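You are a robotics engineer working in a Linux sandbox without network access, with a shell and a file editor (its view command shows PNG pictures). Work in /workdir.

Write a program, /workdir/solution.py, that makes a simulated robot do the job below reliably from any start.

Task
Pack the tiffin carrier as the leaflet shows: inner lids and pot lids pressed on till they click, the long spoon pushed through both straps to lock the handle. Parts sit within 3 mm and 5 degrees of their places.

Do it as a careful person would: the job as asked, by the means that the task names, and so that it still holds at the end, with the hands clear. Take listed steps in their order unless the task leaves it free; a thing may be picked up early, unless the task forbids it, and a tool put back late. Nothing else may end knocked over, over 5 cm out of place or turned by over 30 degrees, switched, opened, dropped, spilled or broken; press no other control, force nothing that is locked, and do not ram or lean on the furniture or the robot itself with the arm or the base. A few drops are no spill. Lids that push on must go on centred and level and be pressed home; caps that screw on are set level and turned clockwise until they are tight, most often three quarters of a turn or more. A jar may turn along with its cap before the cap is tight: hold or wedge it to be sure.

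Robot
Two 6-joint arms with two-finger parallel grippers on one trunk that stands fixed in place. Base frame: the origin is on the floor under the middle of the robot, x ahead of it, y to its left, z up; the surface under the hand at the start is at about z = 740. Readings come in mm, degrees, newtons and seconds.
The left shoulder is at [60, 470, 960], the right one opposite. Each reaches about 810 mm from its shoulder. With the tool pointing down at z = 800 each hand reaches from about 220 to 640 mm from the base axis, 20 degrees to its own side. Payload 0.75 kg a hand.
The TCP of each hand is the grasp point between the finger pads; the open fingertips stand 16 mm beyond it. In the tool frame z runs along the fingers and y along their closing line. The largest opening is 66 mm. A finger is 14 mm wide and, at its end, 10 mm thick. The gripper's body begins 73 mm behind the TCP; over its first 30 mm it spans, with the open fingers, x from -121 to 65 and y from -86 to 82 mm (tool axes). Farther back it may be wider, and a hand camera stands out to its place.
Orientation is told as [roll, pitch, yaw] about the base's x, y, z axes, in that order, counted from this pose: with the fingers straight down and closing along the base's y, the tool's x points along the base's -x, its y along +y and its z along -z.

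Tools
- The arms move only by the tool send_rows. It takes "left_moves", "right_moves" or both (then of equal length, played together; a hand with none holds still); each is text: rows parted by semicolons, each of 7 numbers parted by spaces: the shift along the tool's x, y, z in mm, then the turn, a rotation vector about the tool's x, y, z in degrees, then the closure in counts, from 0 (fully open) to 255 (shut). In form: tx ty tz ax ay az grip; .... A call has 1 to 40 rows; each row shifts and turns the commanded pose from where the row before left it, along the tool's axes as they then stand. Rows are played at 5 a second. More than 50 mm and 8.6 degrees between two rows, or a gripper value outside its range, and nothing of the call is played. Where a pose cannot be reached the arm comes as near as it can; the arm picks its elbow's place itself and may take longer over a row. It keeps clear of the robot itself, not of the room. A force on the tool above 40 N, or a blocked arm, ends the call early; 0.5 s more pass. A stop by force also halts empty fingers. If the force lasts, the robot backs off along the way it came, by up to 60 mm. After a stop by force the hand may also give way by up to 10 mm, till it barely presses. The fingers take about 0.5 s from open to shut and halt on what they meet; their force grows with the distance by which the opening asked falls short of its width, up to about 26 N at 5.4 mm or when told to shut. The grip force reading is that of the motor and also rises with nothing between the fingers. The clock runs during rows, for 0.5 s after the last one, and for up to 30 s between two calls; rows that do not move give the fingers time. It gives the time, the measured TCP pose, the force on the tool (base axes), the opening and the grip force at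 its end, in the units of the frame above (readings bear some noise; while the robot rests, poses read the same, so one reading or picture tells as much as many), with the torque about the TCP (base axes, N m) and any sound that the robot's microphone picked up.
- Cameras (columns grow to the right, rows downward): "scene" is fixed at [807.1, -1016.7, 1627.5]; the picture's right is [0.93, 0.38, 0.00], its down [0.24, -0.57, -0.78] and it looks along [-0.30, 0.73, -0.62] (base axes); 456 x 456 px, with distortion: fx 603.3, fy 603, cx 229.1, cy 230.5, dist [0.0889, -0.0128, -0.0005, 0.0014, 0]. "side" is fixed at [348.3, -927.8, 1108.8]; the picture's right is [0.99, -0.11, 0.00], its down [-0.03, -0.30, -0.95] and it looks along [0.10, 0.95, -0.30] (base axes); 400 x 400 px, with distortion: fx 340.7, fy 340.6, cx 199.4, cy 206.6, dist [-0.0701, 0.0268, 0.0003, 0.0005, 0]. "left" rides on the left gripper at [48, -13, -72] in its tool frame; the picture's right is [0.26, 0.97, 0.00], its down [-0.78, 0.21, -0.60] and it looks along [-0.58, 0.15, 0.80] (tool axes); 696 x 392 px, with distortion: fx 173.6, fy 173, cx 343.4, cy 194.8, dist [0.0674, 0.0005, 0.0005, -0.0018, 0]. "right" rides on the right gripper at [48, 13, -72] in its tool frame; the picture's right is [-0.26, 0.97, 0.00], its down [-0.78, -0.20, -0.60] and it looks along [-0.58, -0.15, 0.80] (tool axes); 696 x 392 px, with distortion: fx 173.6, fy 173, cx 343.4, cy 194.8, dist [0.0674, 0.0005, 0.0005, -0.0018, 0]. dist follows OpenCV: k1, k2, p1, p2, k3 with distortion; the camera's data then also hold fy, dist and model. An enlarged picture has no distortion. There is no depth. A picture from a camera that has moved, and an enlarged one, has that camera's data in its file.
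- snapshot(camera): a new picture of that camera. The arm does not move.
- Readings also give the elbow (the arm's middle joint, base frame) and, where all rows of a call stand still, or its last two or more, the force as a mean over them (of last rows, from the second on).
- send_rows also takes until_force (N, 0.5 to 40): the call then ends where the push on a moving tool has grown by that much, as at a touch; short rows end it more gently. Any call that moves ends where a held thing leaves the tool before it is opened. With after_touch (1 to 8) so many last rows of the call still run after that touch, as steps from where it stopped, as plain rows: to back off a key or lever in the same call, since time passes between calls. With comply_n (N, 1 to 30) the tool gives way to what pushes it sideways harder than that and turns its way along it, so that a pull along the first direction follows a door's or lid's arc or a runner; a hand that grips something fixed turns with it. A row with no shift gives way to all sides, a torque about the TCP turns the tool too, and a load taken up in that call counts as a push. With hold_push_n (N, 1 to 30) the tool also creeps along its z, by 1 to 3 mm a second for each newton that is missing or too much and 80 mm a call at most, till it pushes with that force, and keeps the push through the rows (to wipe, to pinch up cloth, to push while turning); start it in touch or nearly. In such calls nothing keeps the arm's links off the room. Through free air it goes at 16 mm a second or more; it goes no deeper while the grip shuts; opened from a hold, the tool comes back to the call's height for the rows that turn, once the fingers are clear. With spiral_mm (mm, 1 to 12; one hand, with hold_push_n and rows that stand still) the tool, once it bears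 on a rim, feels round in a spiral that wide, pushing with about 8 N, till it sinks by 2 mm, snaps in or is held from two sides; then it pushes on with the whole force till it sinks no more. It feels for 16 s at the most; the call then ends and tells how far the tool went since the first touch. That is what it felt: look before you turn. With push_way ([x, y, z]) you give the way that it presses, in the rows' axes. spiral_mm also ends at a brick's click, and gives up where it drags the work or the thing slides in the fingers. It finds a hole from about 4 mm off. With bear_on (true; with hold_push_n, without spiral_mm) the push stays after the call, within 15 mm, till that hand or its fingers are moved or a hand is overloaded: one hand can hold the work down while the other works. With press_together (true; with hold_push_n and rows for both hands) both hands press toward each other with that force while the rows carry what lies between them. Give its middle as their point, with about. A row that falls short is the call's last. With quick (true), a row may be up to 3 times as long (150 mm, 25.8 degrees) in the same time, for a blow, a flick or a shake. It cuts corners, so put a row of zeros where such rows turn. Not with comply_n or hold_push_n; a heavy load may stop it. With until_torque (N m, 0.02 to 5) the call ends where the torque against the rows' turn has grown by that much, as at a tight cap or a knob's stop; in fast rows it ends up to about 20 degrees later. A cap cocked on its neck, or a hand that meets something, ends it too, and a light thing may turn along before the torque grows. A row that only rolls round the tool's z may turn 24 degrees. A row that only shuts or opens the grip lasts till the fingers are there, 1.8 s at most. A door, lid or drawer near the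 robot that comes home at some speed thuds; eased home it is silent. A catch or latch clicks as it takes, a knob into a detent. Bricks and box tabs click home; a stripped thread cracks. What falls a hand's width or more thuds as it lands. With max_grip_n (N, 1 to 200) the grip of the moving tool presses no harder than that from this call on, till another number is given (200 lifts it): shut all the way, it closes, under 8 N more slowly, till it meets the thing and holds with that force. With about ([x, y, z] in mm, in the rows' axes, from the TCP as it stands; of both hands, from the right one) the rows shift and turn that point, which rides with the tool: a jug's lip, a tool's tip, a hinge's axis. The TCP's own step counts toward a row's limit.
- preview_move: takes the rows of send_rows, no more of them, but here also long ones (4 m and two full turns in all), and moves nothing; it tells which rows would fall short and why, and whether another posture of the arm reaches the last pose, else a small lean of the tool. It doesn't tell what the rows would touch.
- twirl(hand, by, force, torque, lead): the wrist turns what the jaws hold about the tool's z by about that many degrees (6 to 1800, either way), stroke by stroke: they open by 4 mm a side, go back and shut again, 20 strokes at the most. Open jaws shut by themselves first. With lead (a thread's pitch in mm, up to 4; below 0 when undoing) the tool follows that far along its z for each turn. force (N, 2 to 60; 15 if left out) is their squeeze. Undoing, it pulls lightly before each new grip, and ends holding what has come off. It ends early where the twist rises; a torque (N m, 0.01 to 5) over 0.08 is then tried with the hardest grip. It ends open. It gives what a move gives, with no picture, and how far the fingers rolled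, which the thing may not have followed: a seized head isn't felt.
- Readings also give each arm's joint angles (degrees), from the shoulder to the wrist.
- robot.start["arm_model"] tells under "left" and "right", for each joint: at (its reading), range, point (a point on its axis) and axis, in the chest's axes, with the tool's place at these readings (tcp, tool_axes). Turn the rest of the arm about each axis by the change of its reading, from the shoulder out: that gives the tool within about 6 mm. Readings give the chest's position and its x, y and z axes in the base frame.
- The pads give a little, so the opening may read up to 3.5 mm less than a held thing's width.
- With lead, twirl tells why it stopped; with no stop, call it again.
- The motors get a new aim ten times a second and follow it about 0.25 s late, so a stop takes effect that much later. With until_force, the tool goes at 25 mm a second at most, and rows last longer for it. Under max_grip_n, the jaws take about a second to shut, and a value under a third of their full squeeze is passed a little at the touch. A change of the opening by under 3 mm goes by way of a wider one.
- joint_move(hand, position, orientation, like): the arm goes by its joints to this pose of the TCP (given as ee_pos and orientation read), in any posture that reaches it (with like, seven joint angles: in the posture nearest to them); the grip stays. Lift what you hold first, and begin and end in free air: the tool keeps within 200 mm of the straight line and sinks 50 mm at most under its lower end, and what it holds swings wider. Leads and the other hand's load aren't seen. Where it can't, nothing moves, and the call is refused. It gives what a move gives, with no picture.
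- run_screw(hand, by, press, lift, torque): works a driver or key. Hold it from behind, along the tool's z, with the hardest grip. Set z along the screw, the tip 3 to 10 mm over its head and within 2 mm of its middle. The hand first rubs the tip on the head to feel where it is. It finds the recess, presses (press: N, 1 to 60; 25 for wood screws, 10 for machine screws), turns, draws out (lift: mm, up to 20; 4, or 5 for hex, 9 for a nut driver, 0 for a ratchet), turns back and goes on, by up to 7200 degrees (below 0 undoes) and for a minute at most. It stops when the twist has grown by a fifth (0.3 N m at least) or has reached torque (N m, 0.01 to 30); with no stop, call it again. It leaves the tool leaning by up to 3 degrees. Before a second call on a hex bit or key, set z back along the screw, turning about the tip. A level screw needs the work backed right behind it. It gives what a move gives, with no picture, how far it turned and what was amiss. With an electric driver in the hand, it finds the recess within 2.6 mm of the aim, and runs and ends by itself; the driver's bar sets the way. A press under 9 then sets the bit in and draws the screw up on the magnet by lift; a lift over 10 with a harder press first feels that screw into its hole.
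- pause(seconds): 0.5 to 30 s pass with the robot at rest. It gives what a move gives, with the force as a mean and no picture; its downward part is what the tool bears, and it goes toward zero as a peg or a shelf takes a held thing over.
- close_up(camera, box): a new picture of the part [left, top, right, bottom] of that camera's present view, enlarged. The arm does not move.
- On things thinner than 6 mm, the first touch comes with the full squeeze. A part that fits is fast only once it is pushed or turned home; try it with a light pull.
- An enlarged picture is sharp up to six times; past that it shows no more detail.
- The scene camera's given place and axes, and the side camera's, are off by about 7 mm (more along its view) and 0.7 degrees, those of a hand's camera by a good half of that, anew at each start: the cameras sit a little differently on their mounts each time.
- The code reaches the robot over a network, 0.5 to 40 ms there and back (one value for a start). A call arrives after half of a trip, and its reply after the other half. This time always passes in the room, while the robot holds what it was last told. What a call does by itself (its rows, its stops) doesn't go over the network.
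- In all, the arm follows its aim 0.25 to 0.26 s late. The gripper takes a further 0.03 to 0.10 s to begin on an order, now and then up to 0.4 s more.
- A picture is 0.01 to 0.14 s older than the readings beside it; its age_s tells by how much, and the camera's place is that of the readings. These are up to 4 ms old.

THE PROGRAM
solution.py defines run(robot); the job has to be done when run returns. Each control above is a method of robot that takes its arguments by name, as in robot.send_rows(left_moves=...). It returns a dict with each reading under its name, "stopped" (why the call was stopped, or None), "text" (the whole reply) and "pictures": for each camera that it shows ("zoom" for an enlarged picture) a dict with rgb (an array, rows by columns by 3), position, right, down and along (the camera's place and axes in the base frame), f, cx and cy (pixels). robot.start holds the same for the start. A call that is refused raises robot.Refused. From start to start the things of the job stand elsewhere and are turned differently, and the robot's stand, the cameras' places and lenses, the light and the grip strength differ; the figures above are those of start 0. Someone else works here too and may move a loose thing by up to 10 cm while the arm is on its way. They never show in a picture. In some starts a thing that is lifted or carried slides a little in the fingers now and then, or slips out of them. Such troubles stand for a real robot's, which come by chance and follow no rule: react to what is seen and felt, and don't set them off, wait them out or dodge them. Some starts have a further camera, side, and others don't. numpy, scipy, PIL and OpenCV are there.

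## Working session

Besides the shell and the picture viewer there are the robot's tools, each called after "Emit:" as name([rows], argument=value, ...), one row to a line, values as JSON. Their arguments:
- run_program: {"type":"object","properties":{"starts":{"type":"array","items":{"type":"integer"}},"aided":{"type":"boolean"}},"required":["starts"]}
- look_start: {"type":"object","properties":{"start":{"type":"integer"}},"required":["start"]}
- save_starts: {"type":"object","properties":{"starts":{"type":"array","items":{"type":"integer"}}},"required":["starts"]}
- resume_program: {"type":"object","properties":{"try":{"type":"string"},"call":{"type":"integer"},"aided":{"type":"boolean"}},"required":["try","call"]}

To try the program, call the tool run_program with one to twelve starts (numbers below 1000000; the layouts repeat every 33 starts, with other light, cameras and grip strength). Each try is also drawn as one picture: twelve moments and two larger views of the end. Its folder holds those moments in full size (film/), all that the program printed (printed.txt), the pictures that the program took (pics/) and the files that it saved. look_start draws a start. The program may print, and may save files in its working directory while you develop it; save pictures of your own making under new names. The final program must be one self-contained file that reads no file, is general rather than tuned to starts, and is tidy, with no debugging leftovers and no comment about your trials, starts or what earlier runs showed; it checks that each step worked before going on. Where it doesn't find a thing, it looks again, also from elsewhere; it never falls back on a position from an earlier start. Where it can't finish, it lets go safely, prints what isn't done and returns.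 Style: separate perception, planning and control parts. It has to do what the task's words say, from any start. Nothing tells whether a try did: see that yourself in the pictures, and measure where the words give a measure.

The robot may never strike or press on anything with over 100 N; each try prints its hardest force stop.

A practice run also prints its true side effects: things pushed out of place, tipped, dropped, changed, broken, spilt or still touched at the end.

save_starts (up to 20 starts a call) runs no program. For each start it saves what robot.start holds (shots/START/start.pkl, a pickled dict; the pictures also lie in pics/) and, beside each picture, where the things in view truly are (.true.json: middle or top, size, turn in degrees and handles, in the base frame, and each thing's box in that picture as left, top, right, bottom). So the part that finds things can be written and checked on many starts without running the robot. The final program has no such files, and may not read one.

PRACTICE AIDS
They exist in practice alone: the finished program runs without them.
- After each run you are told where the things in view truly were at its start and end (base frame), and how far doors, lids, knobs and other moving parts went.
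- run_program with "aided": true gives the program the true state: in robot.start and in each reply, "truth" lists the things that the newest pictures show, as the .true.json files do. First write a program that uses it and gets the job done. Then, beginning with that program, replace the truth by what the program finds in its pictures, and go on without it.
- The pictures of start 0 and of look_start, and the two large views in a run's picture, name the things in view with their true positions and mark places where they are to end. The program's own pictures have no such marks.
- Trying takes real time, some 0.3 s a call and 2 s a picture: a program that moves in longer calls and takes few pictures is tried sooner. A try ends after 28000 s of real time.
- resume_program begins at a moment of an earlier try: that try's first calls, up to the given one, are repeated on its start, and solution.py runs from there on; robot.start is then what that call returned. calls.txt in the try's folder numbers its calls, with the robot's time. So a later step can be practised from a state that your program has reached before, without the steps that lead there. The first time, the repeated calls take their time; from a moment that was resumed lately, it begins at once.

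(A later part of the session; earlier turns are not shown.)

```bash
cd /workdir; cat src/g_job.py
```

```text
# ======================================================================================
# Control: the job
# ======================================================================================

# The right hand's x, y, z, heading, tilt and lean (degrees); the left hand mirrors them.
PARKED = (310, -375, 1140, 65, 46, 0)
LOOKOUTS = [(320, -420, 1060, 0, 10, 0), (430, -430, 1060, 75, 20, 0), (520, -330, 1060, 60, 10, -15),
            (420, -170, 1060, 70, 25, 0), (330, -150, 1060, 0, 25, 0), (400, -200, 1060, -60, 0, 0),
            (500, -380, 1060, -40, 0, 20), (290, -330, 1080, 20, 0, -15)]
WIDE_OPEN = 66.0
ATTEMPTS = 12
SWINGS = rad([5, 10, 15, 20])
SELF_CENTRING = ("carrier lid", "handle", "spoon")
# Where to try again, in the frame's axes, when a thing doesn't go in.
NUDGES = np.array([(0, 0), (0, 0), (1.5, 0.8), (-1.5, -0.8), (-0.8, 1.5), (0.8, -1.5)])


def lookout(side, x, y, z, heading, tilt, lean):
    mirror = 1 if side == "right" else -1
    return shift(x, mirror * y, z) @ tool(*rad([mirror * heading, tilt, mirror * lean]))


class Hold:
    """A thing in a hand; `inside` is its pose in the tool's axes."""

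    def __init__(self, arm, thing, grasp):
        self.arm, self.thing, self.grasp = arm, thing, grasp
        self.inside, self.taken_from = inv(arm.pose) @ thing.pose, thing.pose

    @property
    def firm(self):
        return self.grasp.widths[0] < self.arm.width < self.grasp.widths[1]

    @property
    def pose(self):
        return self.arm.pose @ self.inside

    def cloud(self):
        return apply(self.pose, self.thing.shape.cloud)

    def check(self):
        if not self.firm:
            raise Mishap(f"the {self.thing.name} is not in the fingers")

    def slips(self, hand):
        """Poses into which the thing may have swung about the fingers' closing line, or drooped and slid by its weight."""
        pinch = apply(hand, [0, 0, 8])
        droop = unit(np.cross(UP, self.thing.place - pinch))
        return [twist(np.r_[pinch - slide * UP, angle * axis]) @ shift(*-pinch) @ self.thing.pose
                for axis, slide in ((hand[:3, 1], 0), (-hand[:3, 1], 0), (droop, 0), (droop, 5)) for angle in SWINGS]

    def see(self, table, views, watches=(), play=1.0):
        """Brings the pose in the hand up to date, given the `play` that it has there; tells whether that pose holds."""
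        hand, spread = views[-1].tool(), np.repeat([1.5 * min(play, 1), 2 * play], 3)
        self.thing.pose = hand @ self.inside
        target = table.see(views, self.thing, spread, inv(self.inside)[:3, 3], watches, self.slips(hand) if play else ())
        self.inside = inv(hand) @ self.thing.pose
        return not (play and target.absent)

    def aim(self, seat, planned):
        """The tool's pose that has the thing on a seat, turned as in a planned pose of the tool."""
        turned = planned @ self.inside
        if self.thing.shape.turns:
            goal = self.thing.shape.turned_like(seat, turned)
        else:
            goal = at(levelled(turned, seat), seat[:3, 3])
        return goal @ inv(self.inside)


class Job:
    def __init__(self, robot):
        self.link = Link(robot)
        self.arms = {side: Arm(self.link, side) for side in SHOULDER}
        self.steps, self.tried, self.reseated = leaflet(), [], 0
        self.table = self.scene = self.hold = None
        self.way_out = {side: [] for side in SHOULDER}

    @property
    def step(self):
        return self.steps[0]

    @property
    def seat(self):
        return seat_of(self.step, self.table.things)

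    @property
    def vessel(self):
        return called(self.table.things, self.step.closes)

    # ---- getting about ----

    def room(self):
        return Room([thing for thing in self.table.things if not (self.hold and thing is self.hold.thing)], self.table.board)

    def leave(self, arm):
        """Takes a hand back along the way by which it came close to something."""
        poses, self.way_out[arm.side] = self.way_out[arm.side], []
        if poses:
            arm.move(*poses, speed=12)

    def travel(self, arm, goal):
        self.leave(arm)
        load = (self.hold.thing.shape, self.hold.inside) if self.hold and self.hold.arm is arm else None
        poses = Router(self.room(), arm.side, arm.pose, goal, max(arm.width, 0), load).route()
        if poses is None:
            raise NoWay(f"there is no clear way for the {arm.side} hand")
        arm.move(*poses, speed=24 if load else 34)

    def park(self, arm):
        """Takes a hand out of the way, to where it watches the carrier."""
        parked = lookout(arm.side, *PARKED)
        self.leave(arm)
        try:
            if separation(arm.pose, parked)[0] > 30:
                self.travel(arm, parked)
        except NoWay:
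            arm.move(shift(z=60) @ arm.pose, speed=6)
            self.travel(arm, parked)
        if arm.closure:
            arm.grip(WIDE_OPEN)

    def take_hand(self, side):
        for arm in self.arms.values():
            if arm.side != side:
                self.park(arm)
        return self.arms[side]

    # ---- looking round ----

    def look_round(self, variant):
        """Pictures from high above the table; each variant takes them from other places."""
        views, aside = [], np.array([(0, 0, 0, 0, 0, 0), (25, 20, 0, 20, 0, 0), (15, -10, 0, -20, 5, 0)][variant])
        aside[2] = 40 * (self.step.kind in ("handle", "spoon"))
        for side in self.arms:
            arm, pictures, mounts = self.take_hand(side), [], []
            self.park(arm)
            for place in LOOKOUTS:
                arm.move(lookout(side, *(place + aside)))
                pictures.append(arm.snap())
                mounts.append(untwist(inv(self.link.tool(side) @ arm.model.told_mount) @ camera_pose(pictures[-1])))
            if self.table is None:
                arm.model.told_mount = arm.model.told_mount @ twist(np.median(mounts, axis=0))
            arm.move(lookout(side, *PARKED))
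            views += [View(picture, arm.model, WIDE_OPEN) for picture in pictures]
        return views

    def survey(self):
        """Finds everything, looking again from elsewhere while something is missing."""
        views, first = [], self.table is None
        for variant in range(3):
            views = views[-2 * len(LOOKOUTS):] + self.look_round(variant)
            if first:
                board = calibrate(views)
                self.table = Table(board.pose())
            missing = ["board"] if first and board.agreement < 0.55 else self.table.take_stock(views, self.step)
            if not missing:
                break
        if first and "board" not in missing:
            self.table.refine(views)
            picture = self.link.picture("scene", np.eye(4))
            self.scene = self.table.locate(Watch(picture, camera_pose(picture), views[-1:], doubt=3))
        return missing

    def watch(self, view, thing):
        """The idle hand's and the scene camera's pictures of a thing at the carrier, and of the hand that took a view of it."""
        idle, = (arm for arm in self.arms.values() if arm.model is not view.model)
        straps = self.table.frame.cloud()
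        points = np.r_[thing.cloud(), straps[straps[:, 2] > self.seat[2, 3] - 110]]
        picture = idle.snap(points)
        views = [view, View(picture, idle.model, idle.width)]
        return [Watch(picture, views[1].camera(), views), Watch(self.link.picture("scene", self.scene, points), self.scene, views)]

    def sight_carrier(self, views, thing, all_round=False):
        """Brings the carrier's pose up to date without the help of a thing at hand, or of a pot that moves with it.

        Returns the watches that show the carrier, if they are asked for or the hand's own views fail.
        """
        table, apart = self.table, [thing, *[self.vessel] * (thing.kind == "pot lid")]
        if not all_round and not table.see_carrier(views, *apart).absent:
            return []
        watches = [watch for watch in self.watch(views[-1], thing) if table.lines_up(watch, thing)]
        before = table.frame.pose
        if table.see_carrier(views, *apart).absent and not watches:
            raise Mishap("the carrier is not where it was")
        for watch in watches:
            watch.move(table.frame.pose @ inv(before))
        return watches

    # ---- taking and putting down ----

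    def approach(self, thing, plan):
        """Brings the open hand close to a thing and looks at it."""
        arm, grasp, way, table = self.take_hand(plan.side), plan.grasp, plan.pick_way, self.table
        planned = thing.pose
        self.leave(arm)
        arm.grip(grasp.free_at + 3 if thing.packed else grasp.open_to)
        self.travel(arm, shift(*way[0]) @ plan.pick)
        self.way_out[arm.side] = [arm.pose]
        lean = 0.5 if lean_of(thing.pose) < rad(2) or thing.kind == "spoon" else 3.0
        views, leeway = [], thing.shape.leeway(4, 2, lean, 2)
        if thing.packed:
            self.sight_carrier([arm.look()], thing)
        else:
            if len(self.tried) == 1 and table.gone(arm.look(), thing.place, 150):
                raise Mishap("something has been moved")
            views.append(arm.look(thing.cloud()))
            if table.see(views, thing, leeway).absent:
                raise Mishap(f"the {thing.name} is not where it was")
        closer = shifted(followed(plan.pick, planned, thing.pose)[None], [*(w for w in way[1:-1] if norm(w) > 32), 30 * unit(way[-2])])[0]
        self.way_out[arm.side] = [*closer[::-1], *self.way_out[arm.side]]
        arm.move(*closer, speed=10)
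        if not thing.packed and not table.see([*views, arm.look(thing.cloud())], thing, leeway).found:
            raise Mishap(f"the {thing.name} is not where it was")

    def pick(self, thing, plan, planned):
        """Grasps a thing, which had the `planned` pose when the plan was made."""
        arm, grasping = self.arms[plan.side], followed(plan.pick, planned, thing.pose)
        arm.glide(self.room().grounded(grasping[None])[0], unit(plan.pick_way[-2]), (22, 14, 8, 4, 0))
        arm.grip(0)
        self.hold = Hold(arm, thing, plan.grasp)
        self.hold.check()

    def lift(self):
        """Lifts the held thing a little, and sets it back if it doesn't rise or hangs askew; tells whether it is still held."""
        hold, arm = self.hold, self.hold.arm
        begun, grasped = arm.pose, hold.inside
        self.way_out[arm.side] = [shift(z=LIFT) @ begun]
        for height, speed in ((14, 4), (LIFT, 8)):
            arm.move(shift(z=height) @ begun, speed=speed)
            hold.check()
        risen = hold.see(self.table, [arm.look(hold.cloud())], play=2) and arm.pose[2, 3] > begun[2, 3] + LIFT / 2
        if not risen or lean_of(inv(grasped) @ hold.inside) > rad(11 + 4 * (len(self.tried) - 1)):
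            arm.move(begun, speed=6)
            self.release(hold.taken_from)
            return False
        self.way_out[arm.side] = []
        return True

    def carry(self, seat, ways, plan):
        """Carries the held thing to the start of a way to its seat; returns the tool's pose there and the way."""
        hold, arm = self.hold, self.hold.arm
        options = place_options(self.room(), arm.side, seat, hold.thing, inv(hold.inside), hold.grasp.free_at, ways)
        best = np.argmax(options.ratings - 0.5 * np.abs(inverse(arm.side, options.poses)[:, 5] - arm.joints[5]))
        place, way = options.poses[best], options.ways[best]
        if options.ratings[best] < UNREACHABLE / 2:
            place, way = hold.aim(seat, plan.place), plan.place_way
        self.travel(arm, shift(*way[0]) @ place)
        hold.check()
        self.way_out[arm.side] = [arm.pose]
        return place, way

    def release(self, seat=None):
        """Opens the fingers; what they held then lies level with the seat, if it has one."""
        hold, self.hold = self.hold, None
        if seat is not None:
            hold.thing.pose = settled(hold.pose, hold.thing.shape.turned_like(seat, hold.pose))
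        hold.arm.relax()
        hold.arm.grip(hold.grasp.free_at)

    def put_down(self, spot, plan):
        hold, arm = self.hold, self.hold.arm
        place, way = self.carry(spot, [FROM_ABOVE], plan)
        hold.see(self.table, [arm.look(hold.cloud())])
        place = hold.aim(spot, place)
        arm.move(shift(z=12) @ place, speed=10)
        arm.glide(place, UP, (8, 4))
        arm.bear(place, 4)
        self.release(spot)
        self.leave(arm)

    # ---- packing ----

    def align(self, place, all_round=False, play=1.0):
        """Looks at the held thing and the carrier; returns the tool's pose that seats the thing."""
        hold, arm, table, vessel = self.hold, self.hold.arm, self.table, self.vessel
        hold.check()
        hold.thing.pose = hold.pose
        views = [arm.look(), arm.look(np.r_[hold.cloud(), apply(self.seat, hold.thing.shape.cloud)])]
        if not hold.see(table, views, self.sight_carrier(views, hold.thing, all_round), play):
            raise Mishap(f"the {hold.thing.name} does not show as it was held")
        if vessel and not vessel.closed:
            table.see(views, vessel, vessel.shape.leeway(1.5, 0.3, 0.2, 0))
        return hold.aim(self.seat, place)

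    def enter(self, place, way):
        """Brings the held thing in between the straps, till it is over its seat."""
        arm, over = self.hold.arm, way[0][2] * UP
        near = over + 35 * unit(way[0] - over)
        if self.step.kind != "handle":
            arm.move(shift(*near) @ place, speed=12)
            place = self.align(place, all_round=True)
            arm.move(shift(*near) @ place)
        self.way_out[arm.side] = [shift(*over) @ place, shift(*way[0]) @ place]
        arm.move(shift(*over) @ place, speed=4)
        return place

    def lower(self, place, way):
        """Lowers the held thing onto its seat; where it doesn't go in, the hand rises and tries a little aside."""
        arm = self.hold.arm
        closing = self.vessel is not None and not self.vessel.closed
        put = self.slip_on if self.step.kind == "handle" else self.press_home if closing else self.set_down
        hover = 11 + (STRAP_TOP - self.step.seat[2, 3] if self.step.kind == "handle" else 4)
        for nudge in NUDGES:
            self.way_out[arm.side] = [shift(z=way[0][2]) @ place, shift(*way[0]) @ place]
            if arm.pose[2, 3] < place[2, 3] + hover - 4:
                arm.move(at(arm.pose, [*arm.pose[:2, 3], place[2, 3] + hover]), speed=4)
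            arm.move(shift(z=hover) @ place, speed=6)
            place = self.align(place, all_round=True)
            if put(shift(*self.table.frame.pose[:3, :2] @ nudge) @ place):
                return
        raise Mishap(f"the {self.step.name} doesn't go in")

    def set_down(self, goal):
        """Sets the held thing down, again while it lands beside the goal; tells whether it got all the way down."""
        hold, arm, aim = self.hold, self.hold.arm, goal
        for again in range(4):
            if again:
                arm.move(shift(z=13) @ aim, speed=4)
            arm.glide(aim, UP, (10, 7, 4))
            arm.bear(aim, 2.5)
            miss = (hold.pose - goal @ hold.inside)[:3, 3]
            if norm(miss[:2]) < 0.9:
                break
            aim = shift(*np.clip(-0.4 * miss[:2], -1, 1)) @ aim
        hold.check()
        return miss[2] < 7

    def press_home(self, goal):
        """Presses ever harder on the held lid; tells whether it clicked. A pot that was pushed aside is set right."""
        arm, self.link.sounds = self.hold.arm, ""
        try:
            arm.glide(goal, UP, (11, 8, 5))
            for force in (5, 9, 13, 17):
                if "snap" not in self.link.sounds:
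                    arm.bear(goal, force)
        finally:
            self.vessel.closed = "snap" in self.link.sounds
        arm.relax()
        if self.vessel.closed and self.step.kind == "pot lid":
            goal = self.align(goal)
            if 1.2 < norm((arm.pose - goal)[:2, 3]) < 5:
                arm.move(shift(z=13) @ arm.pose, speed=4)
                self.set_down(self.align(goal))
        return self.vessel.closed

    def slip_on(self, goal):
        """Lowers the handle over the straps; tells whether it got down. While it rests on them, it is drawn lightly to and fro."""
        arm, top, along = self.hold.arm, STRAP_TOP - self.step.seat[2, 3], self.table.frame.pose[:3, 0]
        arm.glide(goal, UP, top + np.array([8, 5, 2.5]))
        for sweep in (0, 0, 1.5, 3, 1.5, 0, -1.5, -3, -4.5, -2, 0, 2, 4.5):
            arm.bear(shift(*sweep * along + (top - 6) * UP) @ goal)
            if arm.pose[2, 3] < goal[2, 3] + top - 3.5:
                break
        return arm.sink(shift(*sweep * along / 2) @ goal, top - 9) < 7

    def thread(self, place, way):
        """Pushes the spoon through the straps, aiming anew before each hole. One that hangs in the near hole is raised first."""
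        arm, back = self.hold.arm, unit(way[0])
        hole, bowl = apply(self.table.frame.pose, [STRAP_AT, 0, STRAP_HOLE]), apply(self.hold.pose, [SPOON_BOWL, 0, 0])
        if self.hold.thing.shape.lean(inv(self.seat) @ self.hold.pose) > rad(6):
            arm.move(shift(*back * (norm(bowl - hole) + STRAP_AT - SPOON_HOME - SPOON_BOWL)) @ place, speed=4)
        self.way_out[arm.side] = [shift(*way[0]) @ place]
        for strap in (STRAP_AT, -STRAP_AT):
            if (arm.pose - place)[:3, 3] @ back > strap - SPOON_HOME - SPOON_TIP - 6:
                place = self.pierce(place, back, strap)
        arm.glide(shift(z=-1) @ place, back, (2.5, 0))
        self.way_out[arm.side] = [shift(z=60) @ place]

    def pierce(self, place, back, strap):
        """Passes the spoon's tip through the hole of the strap that stands so far from the frame's middle.

        Between the straps the shaft shows badly, so there its pose in the hand is only looked at again after a miss.
        """
        arm, touch, begun = self.hold.arm, strap + 1.5 - SPOON_HOME - SPOON_TIP, self.table.frame.place
        pushes = [(12, 9, 6, 2), (-2, -6), (-11,)] + [(-17, -23)] * (strap > 0)
        for again, nudge in enumerate(1.5 * NUDGES):
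            arm.move(shift(*back * (touch + 20)) @ place, speed=6)
            arm.glide(place, back, [touch + 15])
            place = self.align(place, all_round=True, play=1 if again or strap > 0 else 0)
            if norm(self.table.frame.place - begun) > 16:
                break
            if self.slides_in(shift(*self.table.frame.pose[:3, 1:3] @ nudge + back * touch) @ place, back, pushes):
                return place
        raise Mishap("the spoon doesn't go through the strap")

    def slides_in(self, touching, back, pushes):
        """Pushes the spoon on past the pose in which it would touch a strap, unless the carrier gives way or holds it up."""
        arm, spoon, handle = self.hold.arm, self.hold.thing, called(self.table.things, "handle")
        before, marks = self.watch(arm.look(), spoon), apply(handle.pose, handle.shape.edges[:, :3])
        for distances in pushes:
            arm.glide(touching, back, distances)
            held_up = (arm.pose - touching)[:3, 3] @ back - distances[-1]
            if max(held_up - 1, 0) + gone_along(before, self.watch(arm.look(), spoon), marks, -back) > 2.7:
                return False
        return True

    def insert(self, plan, again):
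        """Brings the held thing to its seat, or sets it there again, and lets go of it."""
        thing, way = self.hold.thing, plan.pick_way
        if again:
            place = self.hold.aim(self.seat, plan.pick)
        else:
            place, way = self.carry(self.seat, entry_ways(self.step, self.table.frame.pose), plan)
            place = self.align(place, all_round=self.step.kind == "spoon")
        if self.step.kind == "spoon":
            self.thread(place, way)
        else:
            self.lower(place if again else self.enter(place, way), way)
        thing.name, thing.packed = self.step.name, True
        self.release(self.seat)

    def sits(self, thing, arm):
        """Looks at the step's thing on the carrier; tells whether it sits as it should, more leniently each time."""
        table, vessel = self.table, self.vessel
        closed = vessel is not None and vessel.closed
        views, leeway = [arm.look(), arm.look(thing.cloud())], thing.shape.leeway(3, *((0.7, 0.3) if closed else (2, 2)), 2)
        target = table.see(views, thing, leeway, watches=self.sight_carrier(views, thing, all_round=True))
        if closed and thing.kind == "inner lid":
            thing.pose = settled(vessel.pose, self.seat)
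            return True
        if target.absent or not (target.found or thing.kind in SELF_CENTRING):
            raise Mishap(f"the {thing.name} does not show on the carrier")
        off = inv(self.seat) @ thing.pose
        if abs(off[2, 3]) > 5 or thing.shape.lean(off) > rad(6 if thing.kind == "spoon" else 3.5):
            return False
        if thing.kind != "handle":
            thing.pose = settled(thing.pose, thing.shape.turned_like(self.seat, thing.pose))
        if closed:
            vessel.pose = settled(thing.pose, vessel.pose)
        slack = self.step.slack + 0.08 * self.reseated**2
        return stray_of(self.step, table.things) < slack and closed == (vessel is not None)

    def attempt(self):
        """Brings the step's thing one transfer nearer to its seat; tells whether it sits there."""
        step, things, board = self.step, self.table.things, self.table.board
        thing = called(things, step.name) or thing_for(step, things)
        if thing is None:
            raise Mishap(f"the {step.name} was not found")
        transfer = (not thing.packed and clearing(things, board, self.steps)) or transfer_for(step, thing, things, board, self.tried)
        thing, plan = transfer.thing, transfer.plan
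        if plan.side is None:
            raise Mishap(f"no hand can bring the {step.name} to its place")
        self.tried.append((plan.side, plan.grasp))
        arm, planned = self.arms[plan.side], thing.pose
        self.approach(thing, plan)
        if thing.packed and self.sits(thing, arm):
            return True
        again, thing.packed = thing.packed, False
        self.reseated += again
        self.pick(thing, plan, planned)
        if not again and not self.lift():
            return False
        if transfer.spot is not None:
            self.put_down(transfer.spot, plan)
            self.tried.pop()
            return False
        self.insert(plan, again)
        arm.move(self.way_out[arm.side].pop(0), speed=8)
        return self.sits(thing, arm)

    # ---- setbacks and the whole ----

    def set_free(self, seat):
        """Lowers the held thing straight down till it is borne, and opens the fingers."""
        hold = self.hold
        height = hold.pose[2, 3] - seat[2, 3]
        hold.arm.sink(shift(z=-height) @ hold.arm.pose, height)
        self.release(seat)

    def put_aside(self):
        """Puts the held thing on the first safe spot to which there is a way."""
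        hold = self.hold
        self.leave(hold.arm)
        hold.thing.pose = hold.pose
        planner = Planner(self.table.things, self.table.board, hold.thing)
        for transfer in planner.safe_spots(hold.arm.side, hold.grasp, hold.arm.pose, hold.taken_from[:3, 3]):
            with suppress(NoWay):
                return self.put_down(transfer.spot, transfer.plan)
        raise Mishap(f"there is no free spot for the {hold.thing.name}")

    def let_go(self):
        """Puts down what is still held, on its seat if it is there already, and takes the hands out of the way."""
        hold = self.hold
        if hold and not hold.firm:
            self.release()
        elif hold and (separation(hold.pose, self.seat)[0] < 8 or (self.vessel and self.vessel.closed)):
            hold.thing.name, hold.thing.packed = self.step.name, True
            self.set_free(self.seat)
        elif hold:
            self.put_aside()
        for arm in self.arms.values():
            self.park(arm)

    def pack(self):
        """Does the step at hand; after a mishap it puts down what it holds and looks round anew."""
        lost, self.tried, self.reseated = False, [], 0
        thing = called(self.table.things, self.step.name)
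        if thing and thing.closed and stray_of(self.step, self.table.things) < 2.2:
            return True
        for _ in range(ATTEMPTS):
            try:
                if lost:
                    self.let_go()
                    self.survey()
                    lost = False
                if self.attempt():
                    return True
            except Exception as mishap:
                print(f"{self.step.name}: {mishap}")
                lost = True
        return False

    def withdraw(self):
        """Ends with the hands empty and clear."""
        for last_resort in (False, False, True):
            try:
                if last_resort and self.hold:
                    self.set_free(self.table.board)
                return self.let_go()
            except Exception as mishap:
                print(mishap)

    def run(self):
        for arm in self.arms.values():
            arm.move(at(arm.pose, [*arm.pose[:2, 3], 1075]), lookout(arm.side, *PARKED))
        missing = self.survey()
        if {"board", "frame"} & set(missing):
            raise Mishap("not found: " + ", ".join(missing))
        while self.steps and self.pack():
            self.steps.pop(0)
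        self.withdraw()


def run(robot):
    job = Job(robot)
    try:
        job.run()
    except Exception as mishap:
        print(mishap)
    print("Not packed: " + ", ".join(dict.fromkeys(step.name for step in job.steps)) if job.steps else "The carrier is packed.")
```

```bash
cd /workdir; cat src/e_planning.py
```

```text
# ======================================================================================
# Planning
# ======================================================================================

JOINT_LOW = rad([-120, -95, 36, -120, 18, -163])
JOINT_HIGH = rad([120, 67, 165, 120, 118, 163])
AMPLE, ROUTE_ROOM = 14.0, 24.0
CRUISE, LOAD_CRUISE = BOARD_TOP + 58, BOARD_TOP + 6
UNREACHABLE, ROOMY_PICK, GOOD_PLAN, FINE_PLAN = -99.0, 8.0, 15.0, 23.0
BETWEEN_ARMS = np.array([350.0, 0.0, BOARD_TOP])


def joint_margin(side, poses):
    """How far inside their limits the joints stay, in degrees."""
    q = inverse(side, poses)
    return deg(np.minimum(q - JOINT_LOW, JOINT_HIGH - q)).min(-1)


def nearest_to_hulls(poses, cloud, hulls, limit):
    """For each pose of the hulls, the distance to the cloud, up to a limit."""
    nearest = np.full(len(poses), limit)
    corners = np.concatenate([hull.corners for hull in hulls])
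    low, high = corners.min(0) - limit, corners.max(0) + limit
    middles = poses[:, :3, :3] @ ((low + high) / 2) + poses[:, :3, 3]
    reach = norm(high - low) / 2
    cloud = cloud[((cloud > middles.min(0) - reach) & (cloud < middles.max(0) + reach)).all(1)]
    local = (cloud.astype(np.float32) - poses[:, None, :3, 3].astype(np.float32)) @ poses[:, :3, :3].astype(np.float32)
    which, index = np.nonzero(((local > low) & (local < high)).all(2))
    if len(which):
        np.minimum.at(nearest, which, np.min([hull.distance(local[which, index]) for hull in hulls], axis=0))
    return nearest


def least(poses, hulls, way=(0, 0, 1)):
    """For each pose of the hulls, their least coordinate along a way."""
    corners = np.concatenate([hull.corners for hull in hulls])
    return (np.array(way) @ poses[:, :3, :3] @ corners.T).min(1) + poses[:, :3, 3] @ way


def surroundings(board):
    """Points that fence off the leaflet behind the board, the basin beside it and the robot's stand."""
    length, depth = BOARD_HALF
    behind = box(span(-length - 40, length + 40, 14), [depth + 28], span(-10, 270, 14))
    behind[:, 1] += 0.4 * (behind[:, 2] + 10)
    beside = box(span(-length - 160, -length - 25, 14), span(-depth, depth + 100, 14), [75])
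    return np.r_[apply(board, np.r_[behind, beside]), box([110, 150], span(-600, 600, 20), [833])]


class Room:
    """Answers how much room a hand, and what it holds, has among the things."""

    def __init__(self, things, board, touched=None):
        self.cloud = np.concatenate([thing.cloud() for thing in things if thing is not touched] + [surroundings(board)])
        self.all = self.cloud if touched is None else np.concatenate([self.cloud, touched.cloud()])
        self.board, self.plan_view = board, cKDTree(self.cloud[:, :2])
        self.tall = self.cloud[self.cloud[:, 2] > BOARD_TOP + 80][::3]
        self.wall = max(board[1, 3] + BOARD_HALF[0] + 215, SHOULDER["left"][1] + 95)

    def over_ground(self, poses):
        """How high the fingertips are over the board, or beside it over the table."""
        on_board = (np.abs(apply(inv(self.board), poses[:, :3, 3])[:, :2]) < BOARD_HALF - 12).all(1)
        return least(poses, [jaws_hull(30)]) - np.where(on_board, BOARD_TOP, TABLE_TOP)

    def grounded(self, poses):
        """Tool poses, raised a little where the fingertips would otherwise be in the ground."""
        return shifted(poses, np.clip(1 - self.over_ground(poses), 0, 12)[:, None, None] * UP)[:, 0]

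    def for_hand(self, side, poses, opening, limit=AMPLE, slack=0.0):
        """Clearance at each pose; the fingers may touch the thing that is to be touched."""
        room = np.full(len(poses), UNREACHABLE)
        ok = joint_margin(side, poses) > -slack
        if ok.any():
            T, fingers, body = poses[ok], [jaws_hull(round(opening))], body_hulls(side)
            room[ok] = np.min([nearest_to_hulls(T, self.cloud, fingers, limit), nearest_to_hulls(T, self.all, body, limit),
                               least(T, body) - BOARD_TOP, 8 * self.over_ground(T),
                               least(T, body, (0, -1, 0)) + self.wall, self.for_forearm(side, T)], axis=0)
        return room

    def for_forearm(self, side, poses):
        wrist, elbow = wrist_of(poses)[:, None], elbow_of(side, inverse(side, poses))[:, None]
        f = np.clip(((self.tall - wrist) * (elbow - wrist)).sum(2) / FOREARM**2, 0, 1)
        nearest = norm(self.tall - wrist - f[..., None] * (elbow - wrist), axis=2).min(1)
        return np.minimum(nearest, self.wall - np.maximum(wrist, elbow)[:, 0, 1]) - 45

    def for_thing(self, shape, poses, limit=AMPLE):
        return nearest_to_hulls(poses, self.cloud, shape.hulls, limit)

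    def peril(self, shape, places):
        """How bad a thing's fall from some places would be: from high up, onto others or off the board."""
        gaps = self.plan_view.query(places[:, :2])[0] - shape.radius
        inside = (BOARD_HALF - np.abs(apply(inv(self.board), places)[:, :2])).min(1) - shape.radius / 2
        return np.minimum((places[:, 2] - BOARD_TOP) / 40, 3)**2 + 4 * np.clip(1 - np.minimum(gaps, inside) / 15, 0, 1)


def merit(side, room, poses):
    """Rates ways (last axis) by their least clearance and by how easy they are on the arm; the hand is best upright."""
    q, (_, lean, rise) = inverse(side, poses), np.moveaxis(poses[..., -1, 2, :3], -1, 0)
    strain = np.maximum(0, 62 - deg(q[..., 2])).max(-1) / 8 + np.maximum(0, 35 - deg(q[..., 4])).max(-1) / 8
    tightest = room.min(-1)
    ease = 6 * np.log(np.maximum(tightest, -1) + 1.3) + 3 * np.minimum(tightest + 1, 0)
    return np.where((tightest > -5) & (rise < -0.4), ease - strain - 0.4 * q[..., -1, 5]**2 - 3.2 * lean**2, UNREACHABLE)


BACK_OFF, LIFT = 80.0, 38.0
FROM_ABOVE = np.outer([LIFT, 20, 0], UP)
# How far beside its seat and how high over it a thing begins its way in.
ENTRIES = {"tier": (130, 30), "carrier lid": (130, 28), "inner lid": (130, 38), "pot": (115, 64), "pot lid": (115, 44),
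           "handle": (65, 42)}


def entry_ways(step, frame):
    """The ways of a thing to its seat, as shifts from the seat in the base frame.

    The spoon comes along the straps' line, the handle from any side, and all else across that line, and then down.
    """
    along, across = upright(frame)[:3, :2].T
    if step.kind == "spoon":
        return [np.outer([175, 130, 80, 40, 0], along)]
    aside, rise = ENTRIES[step.kind]
    rise = max(rise, 50 - step.seat[2, 3]) * UP
    sides = [across, -across] + [along, -along] * (step.kind == "handle")
    return [np.r_[np.outer([1, 0.8, 0.63, 0.48, 0.35, 0.23, 0.11, 0], aside * side) + rise, np.outer([0.6, 0.3, 0], rise)]
            for side in sides]


def shifted(poses, way):
    """Each pose moved by each shift of a way, or of a way of its own."""
    out = np.repeat(poses[:, None], np.shape(way)[-2], axis=1)
    out[..., :3, 3] += way
    return out


@dataclass
class Options:
    """A hand's poses for each turn of a thing, with their ratings and the ways that lead to them."""
    poses: np.ndarray
    ratings: np.ndarray
    ways: np.ndarray


def pick_options(room, side, lying_at, shape, grasp):
    """Options to take a thing from the table: in along the fingers or else from above, and out upwards."""
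    meant = lying_at @ shape.symmetries() @ grasp.pose
    grasped, above = room.grounded(meant), np.outer([55, LIFT, 20, 0], UP)
    along = -np.array([BACK_OFF, 45, 20, 0])[:, None] * grasped[:, None, :3, 2]
    poses = np.concatenate([shifted(grasped, above[:-1]), shifted(grasped, along)], axis=1)
    clearance = room.for_hand(side, poses.reshape(-1, 4, 4), grasp.open_to).reshape(poses.shape[:2])
    slanting, steep = (merit(side, clearance[:, way], poses[:, way]) for way in ([1, 2, 3, 4, 5, 6], [0, 1, 2, 6]))
    ratings = np.maximum(slanting, steep - 4) - 0.8 * (grasped - meant)[:, 2, 3]
    return Options(meant, ratings, np.where((steep - 4 > slanting)[:, None, None], above, along))


def place_options(room, side, seat, thing, hold, opening, ways):
    """Options to bring a thing to a seat, by a way that starts near it; the hold is the tool's pose in the thing's axes."""
    seated, starts = seat @ thing.shape.symmetries() @ hold, shifted(seat[None], [way[0] for way in ways])[0]
    distances = norm(starts[:, :3, 3] - thing.place, axis=1)
    drawbacks = (AMPLE - room.for_thing(thing.shape, starts)) / 2 + (distances - distances.min()) / 60
    ratings = []
    for way, drawback in zip(ways, drawbacks):
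        poses = shifted(seated, way)
        clearance = room.for_hand(side, poses.reshape(-1, 4, 4), opening).reshape(poses.shape[:2])
        ratings.append(merit(side, clearance, poses) - drawback)
    return Options(seated, np.max(ratings, axis=0), np.array(ways)[np.argmax(ratings, axis=0)])


@dataclass
class Plan:
    """Takes a thing to a seat with one hand; `pick` and `place` are the tool's poses."""
    rating: float = UNREACHABLE
    side: str = None
    grasp: Grasp = None
    pick: np.ndarray = None
    pick_way: np.ndarray = None
    place: np.ndarray = None
    place_way: np.ndarray = None


@dataclass
class Transfer:
    """Takes a thing to a spot on the board, or without one to its seat."""
    thing: Thing
    plan: Plan
    spot: np.ndarray = None


def best_plan(picks, places):
    """The best match of pick options, keyed by (side, grasp), with the options that `places` gives for these."""
    best = Plan()
    for (side, grasp), pick in picks.items():
        if pick.ratings.max() > UNREACHABLE / 2:
            place = places(side, grasp)
            swing = np.abs(inverse(side, pick.poses)[:, None, 5] - inverse(side, place.poses)[None, :, 5])
            weaker, stronger = (f(pick.ratings[:, None], place.ratings) for f in (np.minimum, np.maximum))
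            total = np.where(weaker > UNREACHABLE / 2, 1.2 * weaker + 0.8 * stronger - grasp.cost - 0.5 * swing, UNREACHABLE)
            i, j = np.unravel_index(total.argmax(), total.shape)
            if total[i, j] > best.rating:
                best = Plan(total[i, j], side, grasp, pick.poses[i], pick.ways[i], place.poses[j], place.ways[j])
    return best


class Planner:
    """Plans the transfers of one thing among the others as they lie; a (side, grasp) that was `tried` is rated lower."""

    def __init__(self, things, board, thing, tried=()):
        self.others, self.board, self.thing = [other for other in things if other is not thing], board, thing
        self.room, self.tried = Room(things, board, thing), tried
        self.holds = list(itertools.product(SHOULDER, thing.shape.grasps))

    def picks(self, lying_at):
        thing = replace(self.thing, pose=lying_at)
        room = Room(self.others + [thing], self.board, thing)
        return {(side, grasp): pick_options(room, side, lying_at, thing.shape, grasp) for side, grasp in self.holds}

    def picks_in_carrier(self, ways):
        return {(side, grasp): place_options(self.room, side, self.thing.pose, self.thing, grasp.pose,
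                                             grasp.free_at + 3, ways) for side, grasp in self.holds}

    def places(self, seat, ways):
        @lru_cache(maxsize=None)
        def options(side, grasp):
            found = place_options(self.room, side, seat, self.thing, grasp.pose, grasp.free_at, ways)
            return replace(found, ratings=found.ratings - 2 * self.tried.count((side, grasp)))
        return options

    def free_spots(self, near, count, apart=55):
        """Poses on the board with room around them, spread out and close to a place."""
        half = BOARD_HALF - self.thing.shape.radius - 10
        spots = apply(self.board, box(span(-half[0], half[0], 10), span(-half[1], half[1], 10), [0]))
        clutter = cKDTree(np.concatenate([other.cloud()[:, :2] for other in self.others]))
        gaps = clutter.query(spots[:, :2])[0] - self.thing.shape.radius
        for other in self.others:
            gaps[norm((spots - other.place)[:, :2], axis=1) < other.shape.cloud[:, 1].max()] = 0
        worth, chosen = np.where(gaps > 12, 3 * np.minimum(gaps, 25) - norm(spots - near, axis=1), -np.inf), []
        while len(chosen) < count and np.isfinite(worth.max()):
            chosen.append(spots[worth.argmax()])
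            worth[norm(spots - chosen[-1], axis=1) < apart] = -np.inf
        lift = max(0, -self.thing.shape.cloud[:, 2].min())
        return [shift(*spot + lift * UP) @ turn("z", yaw_of(self.thing.pose)) for spot in chosen]

    def relay(self, later, onward):
        """The best stop on the board, rated by the worse of the two transfers.

        `later` is the planner for the second transfer, and `onward` gives its place options.
        """
        picks, best = self.picks(self.thing.pose), Transfer(self.thing, Plan())
        for spot in self.free_spots(BETWEEN_ARMS, 12, 28) + self.free_spots(called(self.others, "frame").place, 8):
            first = best_plan(picks, self.places(spot, [FROM_ABOVE]))
            if first.rating > best.plan.rating:
                first.rating = min(first.rating, best_plan(later.picks(spot), onward).rating)
                best = max(best, Transfer(self.thing, first, spot), key=lambda transfer: transfer.plan.rating)
            if best.plan.rating > FINE_PLAN:
                break
        return best

    def safe_spots(self, side, grasp, hand, near):
        """Transfers of the held thing to the spoon's rest and to free spots near a place, the best first."""
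        rests = [other.pose @ T @ SPOON_ON_REST for other in self.others for T in other.shape.symmetries()
                 if (self.thing.kind, other.kind) == ("spoon", "rest")]
        here = {(side, grasp): Options(hand[None], np.zeros(1), [None])}
        for spots in (rests, self.free_spots(near, 4), self.free_spots(self.thing.place, 16)):
            transfers = [Transfer(self.thing, best_plan(here, self.places(spot, [FROM_ABOVE])), spot) for spot in spots]
            yield from sorted((t for t in transfers if t.plan.side), key=lambda t: -t.plan.rating)[:3]


def seat_of(step, things):
    """A step's seat. A lid goes where its vessel is; all else shares a little of the stray of the tier that it goes into."""
    frame, seat = called(things, "frame").pose, step.seat.copy()
    packed = {thing.name: thing for thing in things if thing.packed}
    if step.closes in packed and not packed[step.closes].closed:
        seat[:2, 3] = apply(inv(frame), packed[step.closes].place)[:2]
    elif step.into in packed:
        seat[:2, 3] += 0.3 * apply(inv(frame), packed[step.into].place)[:2]
    return frame @ seat


def stray_of(step, things):
    """How far a step's thing is beside its place in the frame or, less strictly, in the tier; the holes guide the spoon."""
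    thing, tier = (apply(inv(called(things, "frame").pose), called(things, name).place)[:2] for name in (step.name, step.into))
    off = (thing - step.seat[:2, 3]) / [1, 3 if step.kind == "spoon" else 1]
    return max(norm(off), norm(off - tier) - 0.5)


def thing_for(step, things):
    """Of like things, the one nearest to the frame goes first."""
    fitting = [thing for thing in things if not thing.packed and thing.name in (step.name, step.kind)]
    return min(fitting, key=lambda thing: norm(thing.place - called(things, "frame").place), default=None)


def to_seat(planner, step, things):
    return planner.places(seat_of(step, things), entry_ways(step, called(things, "frame").pose))


def stages(things, steps):
    """Each step with its thing, and with all things as they will stand when its turn comes."""
    for step in steps:
        thing = thing_for(step, things)
        if thing is not None:
            yield step, thing, things
            things = [replace(other, pose=seat_of(step, things), packed=True) if other is thing else other for other in things]


def clearing(things, board, steps):
    """The transfer to a free spot of a thing that the growing stack would put out of reach, if there is one.

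    A poor transfer is put off while the thing will be easier to take at a later stage.
    """
    def ease(thing, among):
        return max(pick.ratings.max() for pick in Planner(among, board, thing).picks(thing.pose).values())

    ahead = list(stages(things, steps))
    for k, (step, thing, then) in enumerate(ahead):
        if k and norm((thing.place - called(things, "frame").place)[:2]) < 260 and ease(thing, then) < ROOMY_PICK:
            later = Planner(then, board, thing)
            onward = to_seat(later, step, then)
            transfer = Planner(things, board, thing).relay(later, onward)
            if transfer.plan.rating > GOOD_PLAN:
                return transfer
            if (transfer.plan.rating > best_plan(later.picks(thing.pose), onward).rating + 4
                    and all(ease(thing, among) < ease(thing, things) + 1 for _, _, among in ahead[1:k])):
                return transfer
    return None


def transfer_for(step, thing, things, board, tried):
    """The next transfer of a step's thing: to its seat, or to a spot from which it gets there more safely."""
    planner = Planner(things, board, thing, tried)
    onward = to_seat(planner, step, things)
    if thing.packed:
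        return Transfer(thing, best_plan(planner.picks_in_carrier(entry_ways(step, called(things, "frame").pose)), onward))
    direct = Transfer(thing, best_plan(planner.picks(thing.pose), onward))
    if direct.plan.rating < GOOD_PLAN:
        relay = planner.relay(planner, onward)
        if relay.plan.rating > direct.plan.rating + 4:
            return relay
    return direct


class Router:
    """Finds a clear way between two tool poses by growing two trees of moves towards each other.

    An empty hand moves by its joints. A `load` (a shape and its pose in the tool's axes) is kept
    level: the hand only shifts and turns about the vertical, and keeps it low over free board where it can.
    """

    def __init__(self, room, side, A, B, opening, load=None):
        self.room, self.side, self.opening, self.load = room, side, opening, load
        self.random, self.slack = np.random.default_rng(0), 2 - min(joint_margin(side, A), 0)
        if load is None:
            self.scale = np.array([500, 500, 400, 200, 200, 100.0])
            self.ends = inverse(side, np.array([A, B])) * self.scale
            self.low, self.high = JOINT_LOW * self.scale, JOINT_HIGH * self.scale
        else:
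            x, y, z, w = Rotation.from_matrix(B[:3, :3] @ A[:3, :3].T).as_quat()
            change = inverse(side, B) - inverse(side, A)
            expected = change[0] - change[5] - 0.5 * change[3]
            swing = expected + wrap(2 * np.arctan2(z, w) - expected)
            self.attitudes = A, turn("z", -swing) @ B
            self.ends = np.array([[*A[:3, 3], 0, 0], [*B[:3, 3], 120 * swing, 30]])
            self.low = self.ends.min(0) - [150, 150, 0, 120, 0]
            self.low[2] = A[2, 3] - least((A @ load[1])[None], load[0].hulls)[0] + LOAD_CRUISE + ROUTE_ROOM
            self.high = self.ends.max(0) + [100, 150, 150, 120, 0]
        self.end_rooms, self.wanted = self.clearances(self.poses(self.ends)), ROUTE_ROOM

    def poses(self, states):
        if self.load is None:
            return forward(self.side, states / self.scale)
        T = turn("z", states[:, 3] / 120) @ blend(*self.attitudes, states[:, 4] / 30)
        T[:, :3, 3] = states[:, :3]
        return T

    def clearances(self, poses):
        """For each pose, the hand's room, the room of its load, and the height to spare."""
        room = self.room.for_hand(self.side, poses, self.opening, ROUTE_ROOM, self.slack)
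        if self.load is None:
            return np.c_[room, poses[:, 2, 3] - CRUISE]
        shape, carried = self.load[0], poses @ self.load[1]
        return np.c_[room, self.room.for_thing(shape, carried, ROUTE_ROOM), least(carried, shape.hulls) - LOAD_CRUISE]

    def stretch(self, a, b):
        """The states from a towards b, as far as they are clear, and whether they reach b.

        Near an end of the route, each clearance may be as small as it is there.
        """
        states = np.linspace(a, b, int(norm(b - a) / 16) + 2)
        away = norm(states[:, None] - self.ends, axis=2)[..., None]
        growth = np.maximum(0.12, (self.wanted - self.end_rooms) / 130) * self.wanted / ROUTE_ROOM
        needed = np.minimum(self.wanted, (self.end_rooms + growth * away).min(1)) - 2
        for i in range(1, len(states), 10):
            blocked = (self.clearances(self.poses(states[i:i + 10])) < needed[i:i + 10]).any(1)
            if blocked.any():
                return states[:i + blocked.argmax()], False
        return states, True

    def search(self):
        trees = [[[end]] for end in self.ends]
        for attempt in range(400):
            near = self.ends[0] + self.random.random() * (self.ends[1] - self.ends[0])
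            aim = near + self.random.normal(size=len(near)) * min(60 + 4 * attempt, 250)
            aim = self.ends[1] if attempt == 0 else np.clip(aim, self.low, self.high)
            branches = {}
            for k in (attempt % 2, 1 - attempt % 2):
                branch = min(trees[k], key=lambda path: norm(path[-1] - aim))
                states, arrived = self.stretch(branch[-1], aim)
                aim = states[-1] if arrived else states[max(len(states) - 2, 0)]
                branches[k] = branch + [aim]
                trees[k].append(branches[k])
            if arrived:
                return branches[0] + branches[1][::-1][1:]
        return None

    @staticmethod
    def sampled(path):
        return np.concatenate([path[:1], *(np.linspace(a, b, int(norm(b - a) / 10) + 2)[1:] for a, b in zip(path[:-1], path[1:]))])

    def cost(self, path):
        states = self.sampled(path)
        weights = np.ones(len(states))
        if self.load is not None:
            weights += self.room.peril(self.load[0], (self.poses(states) @ self.load[1])[:, :3, 3])
        return norm(np.diff(states, axis=0), axis=1) @ (weights[1:] + weights[:-1]) / 2 + 6 * len(path)

    def detour(self, a, b):
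        """A random way from a to b: straight, or for a load often with a corner, which is often a low one."""
        if self.load is None or self.random.random() < 0.25:
            return [a, b]
        corner = a + self.random.uniform(0, 1) * (b - a) + self.random.normal(size=5) * self.random.uniform(0, 70) * [1, 1, 0.5, 0.3, 0]
        corner[2] = self.low[2] if self.random.random() < 0.5 else max(corner[2], self.low[2])
        return [a, corner, b]

    def improve(self, path):
        """Replaces random stretches of a path by cheaper ones."""
        cost = self.cost(path)
        for _ in range(40 if self.load is None else 500):
            along = np.r_[0, np.cumsum(norm(np.diff(path, axis=0), axis=1) + 1e-6)]
            cut = np.sort(np.clip(self.random.uniform(-0.2, 1.2, 2), 0, 1)) * along[-1]
            way = self.detour(*(np.array([np.interp(s, along, c) for c in np.transpose(path)]) for s in cut))
            other = [p for p, s in zip(path, along) if s < cut[0]] + way + [p for p, s in zip(path, along) if s > cut[1]]
            other_cost = self.cost(other)
            if other_cost < cost - 1 and all(self.stretch(a, b)[1] for a, b in zip(way[:-1], way[1:])):
                path, cost = other, other_cost
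        return path

    def route(self):
        """The tool's poses along the way, with its corners rounded, or None if there is none."""
        if self.end_rooms[:, 0].min() <= UNREACHABLE:
            return None
        path = self.search()
        if path is None:
            self.wanted = ROUTE_ROOM / 2
            path = self.search()
        if path is None:
            return None
        states = self.sampled(self.improve(path))
        for _ in range(2):
            states[1:-1] = (states[:-2] + 2 * states[1:-1] + states[2:]) / 4
        return self.poses(states[1:])
```

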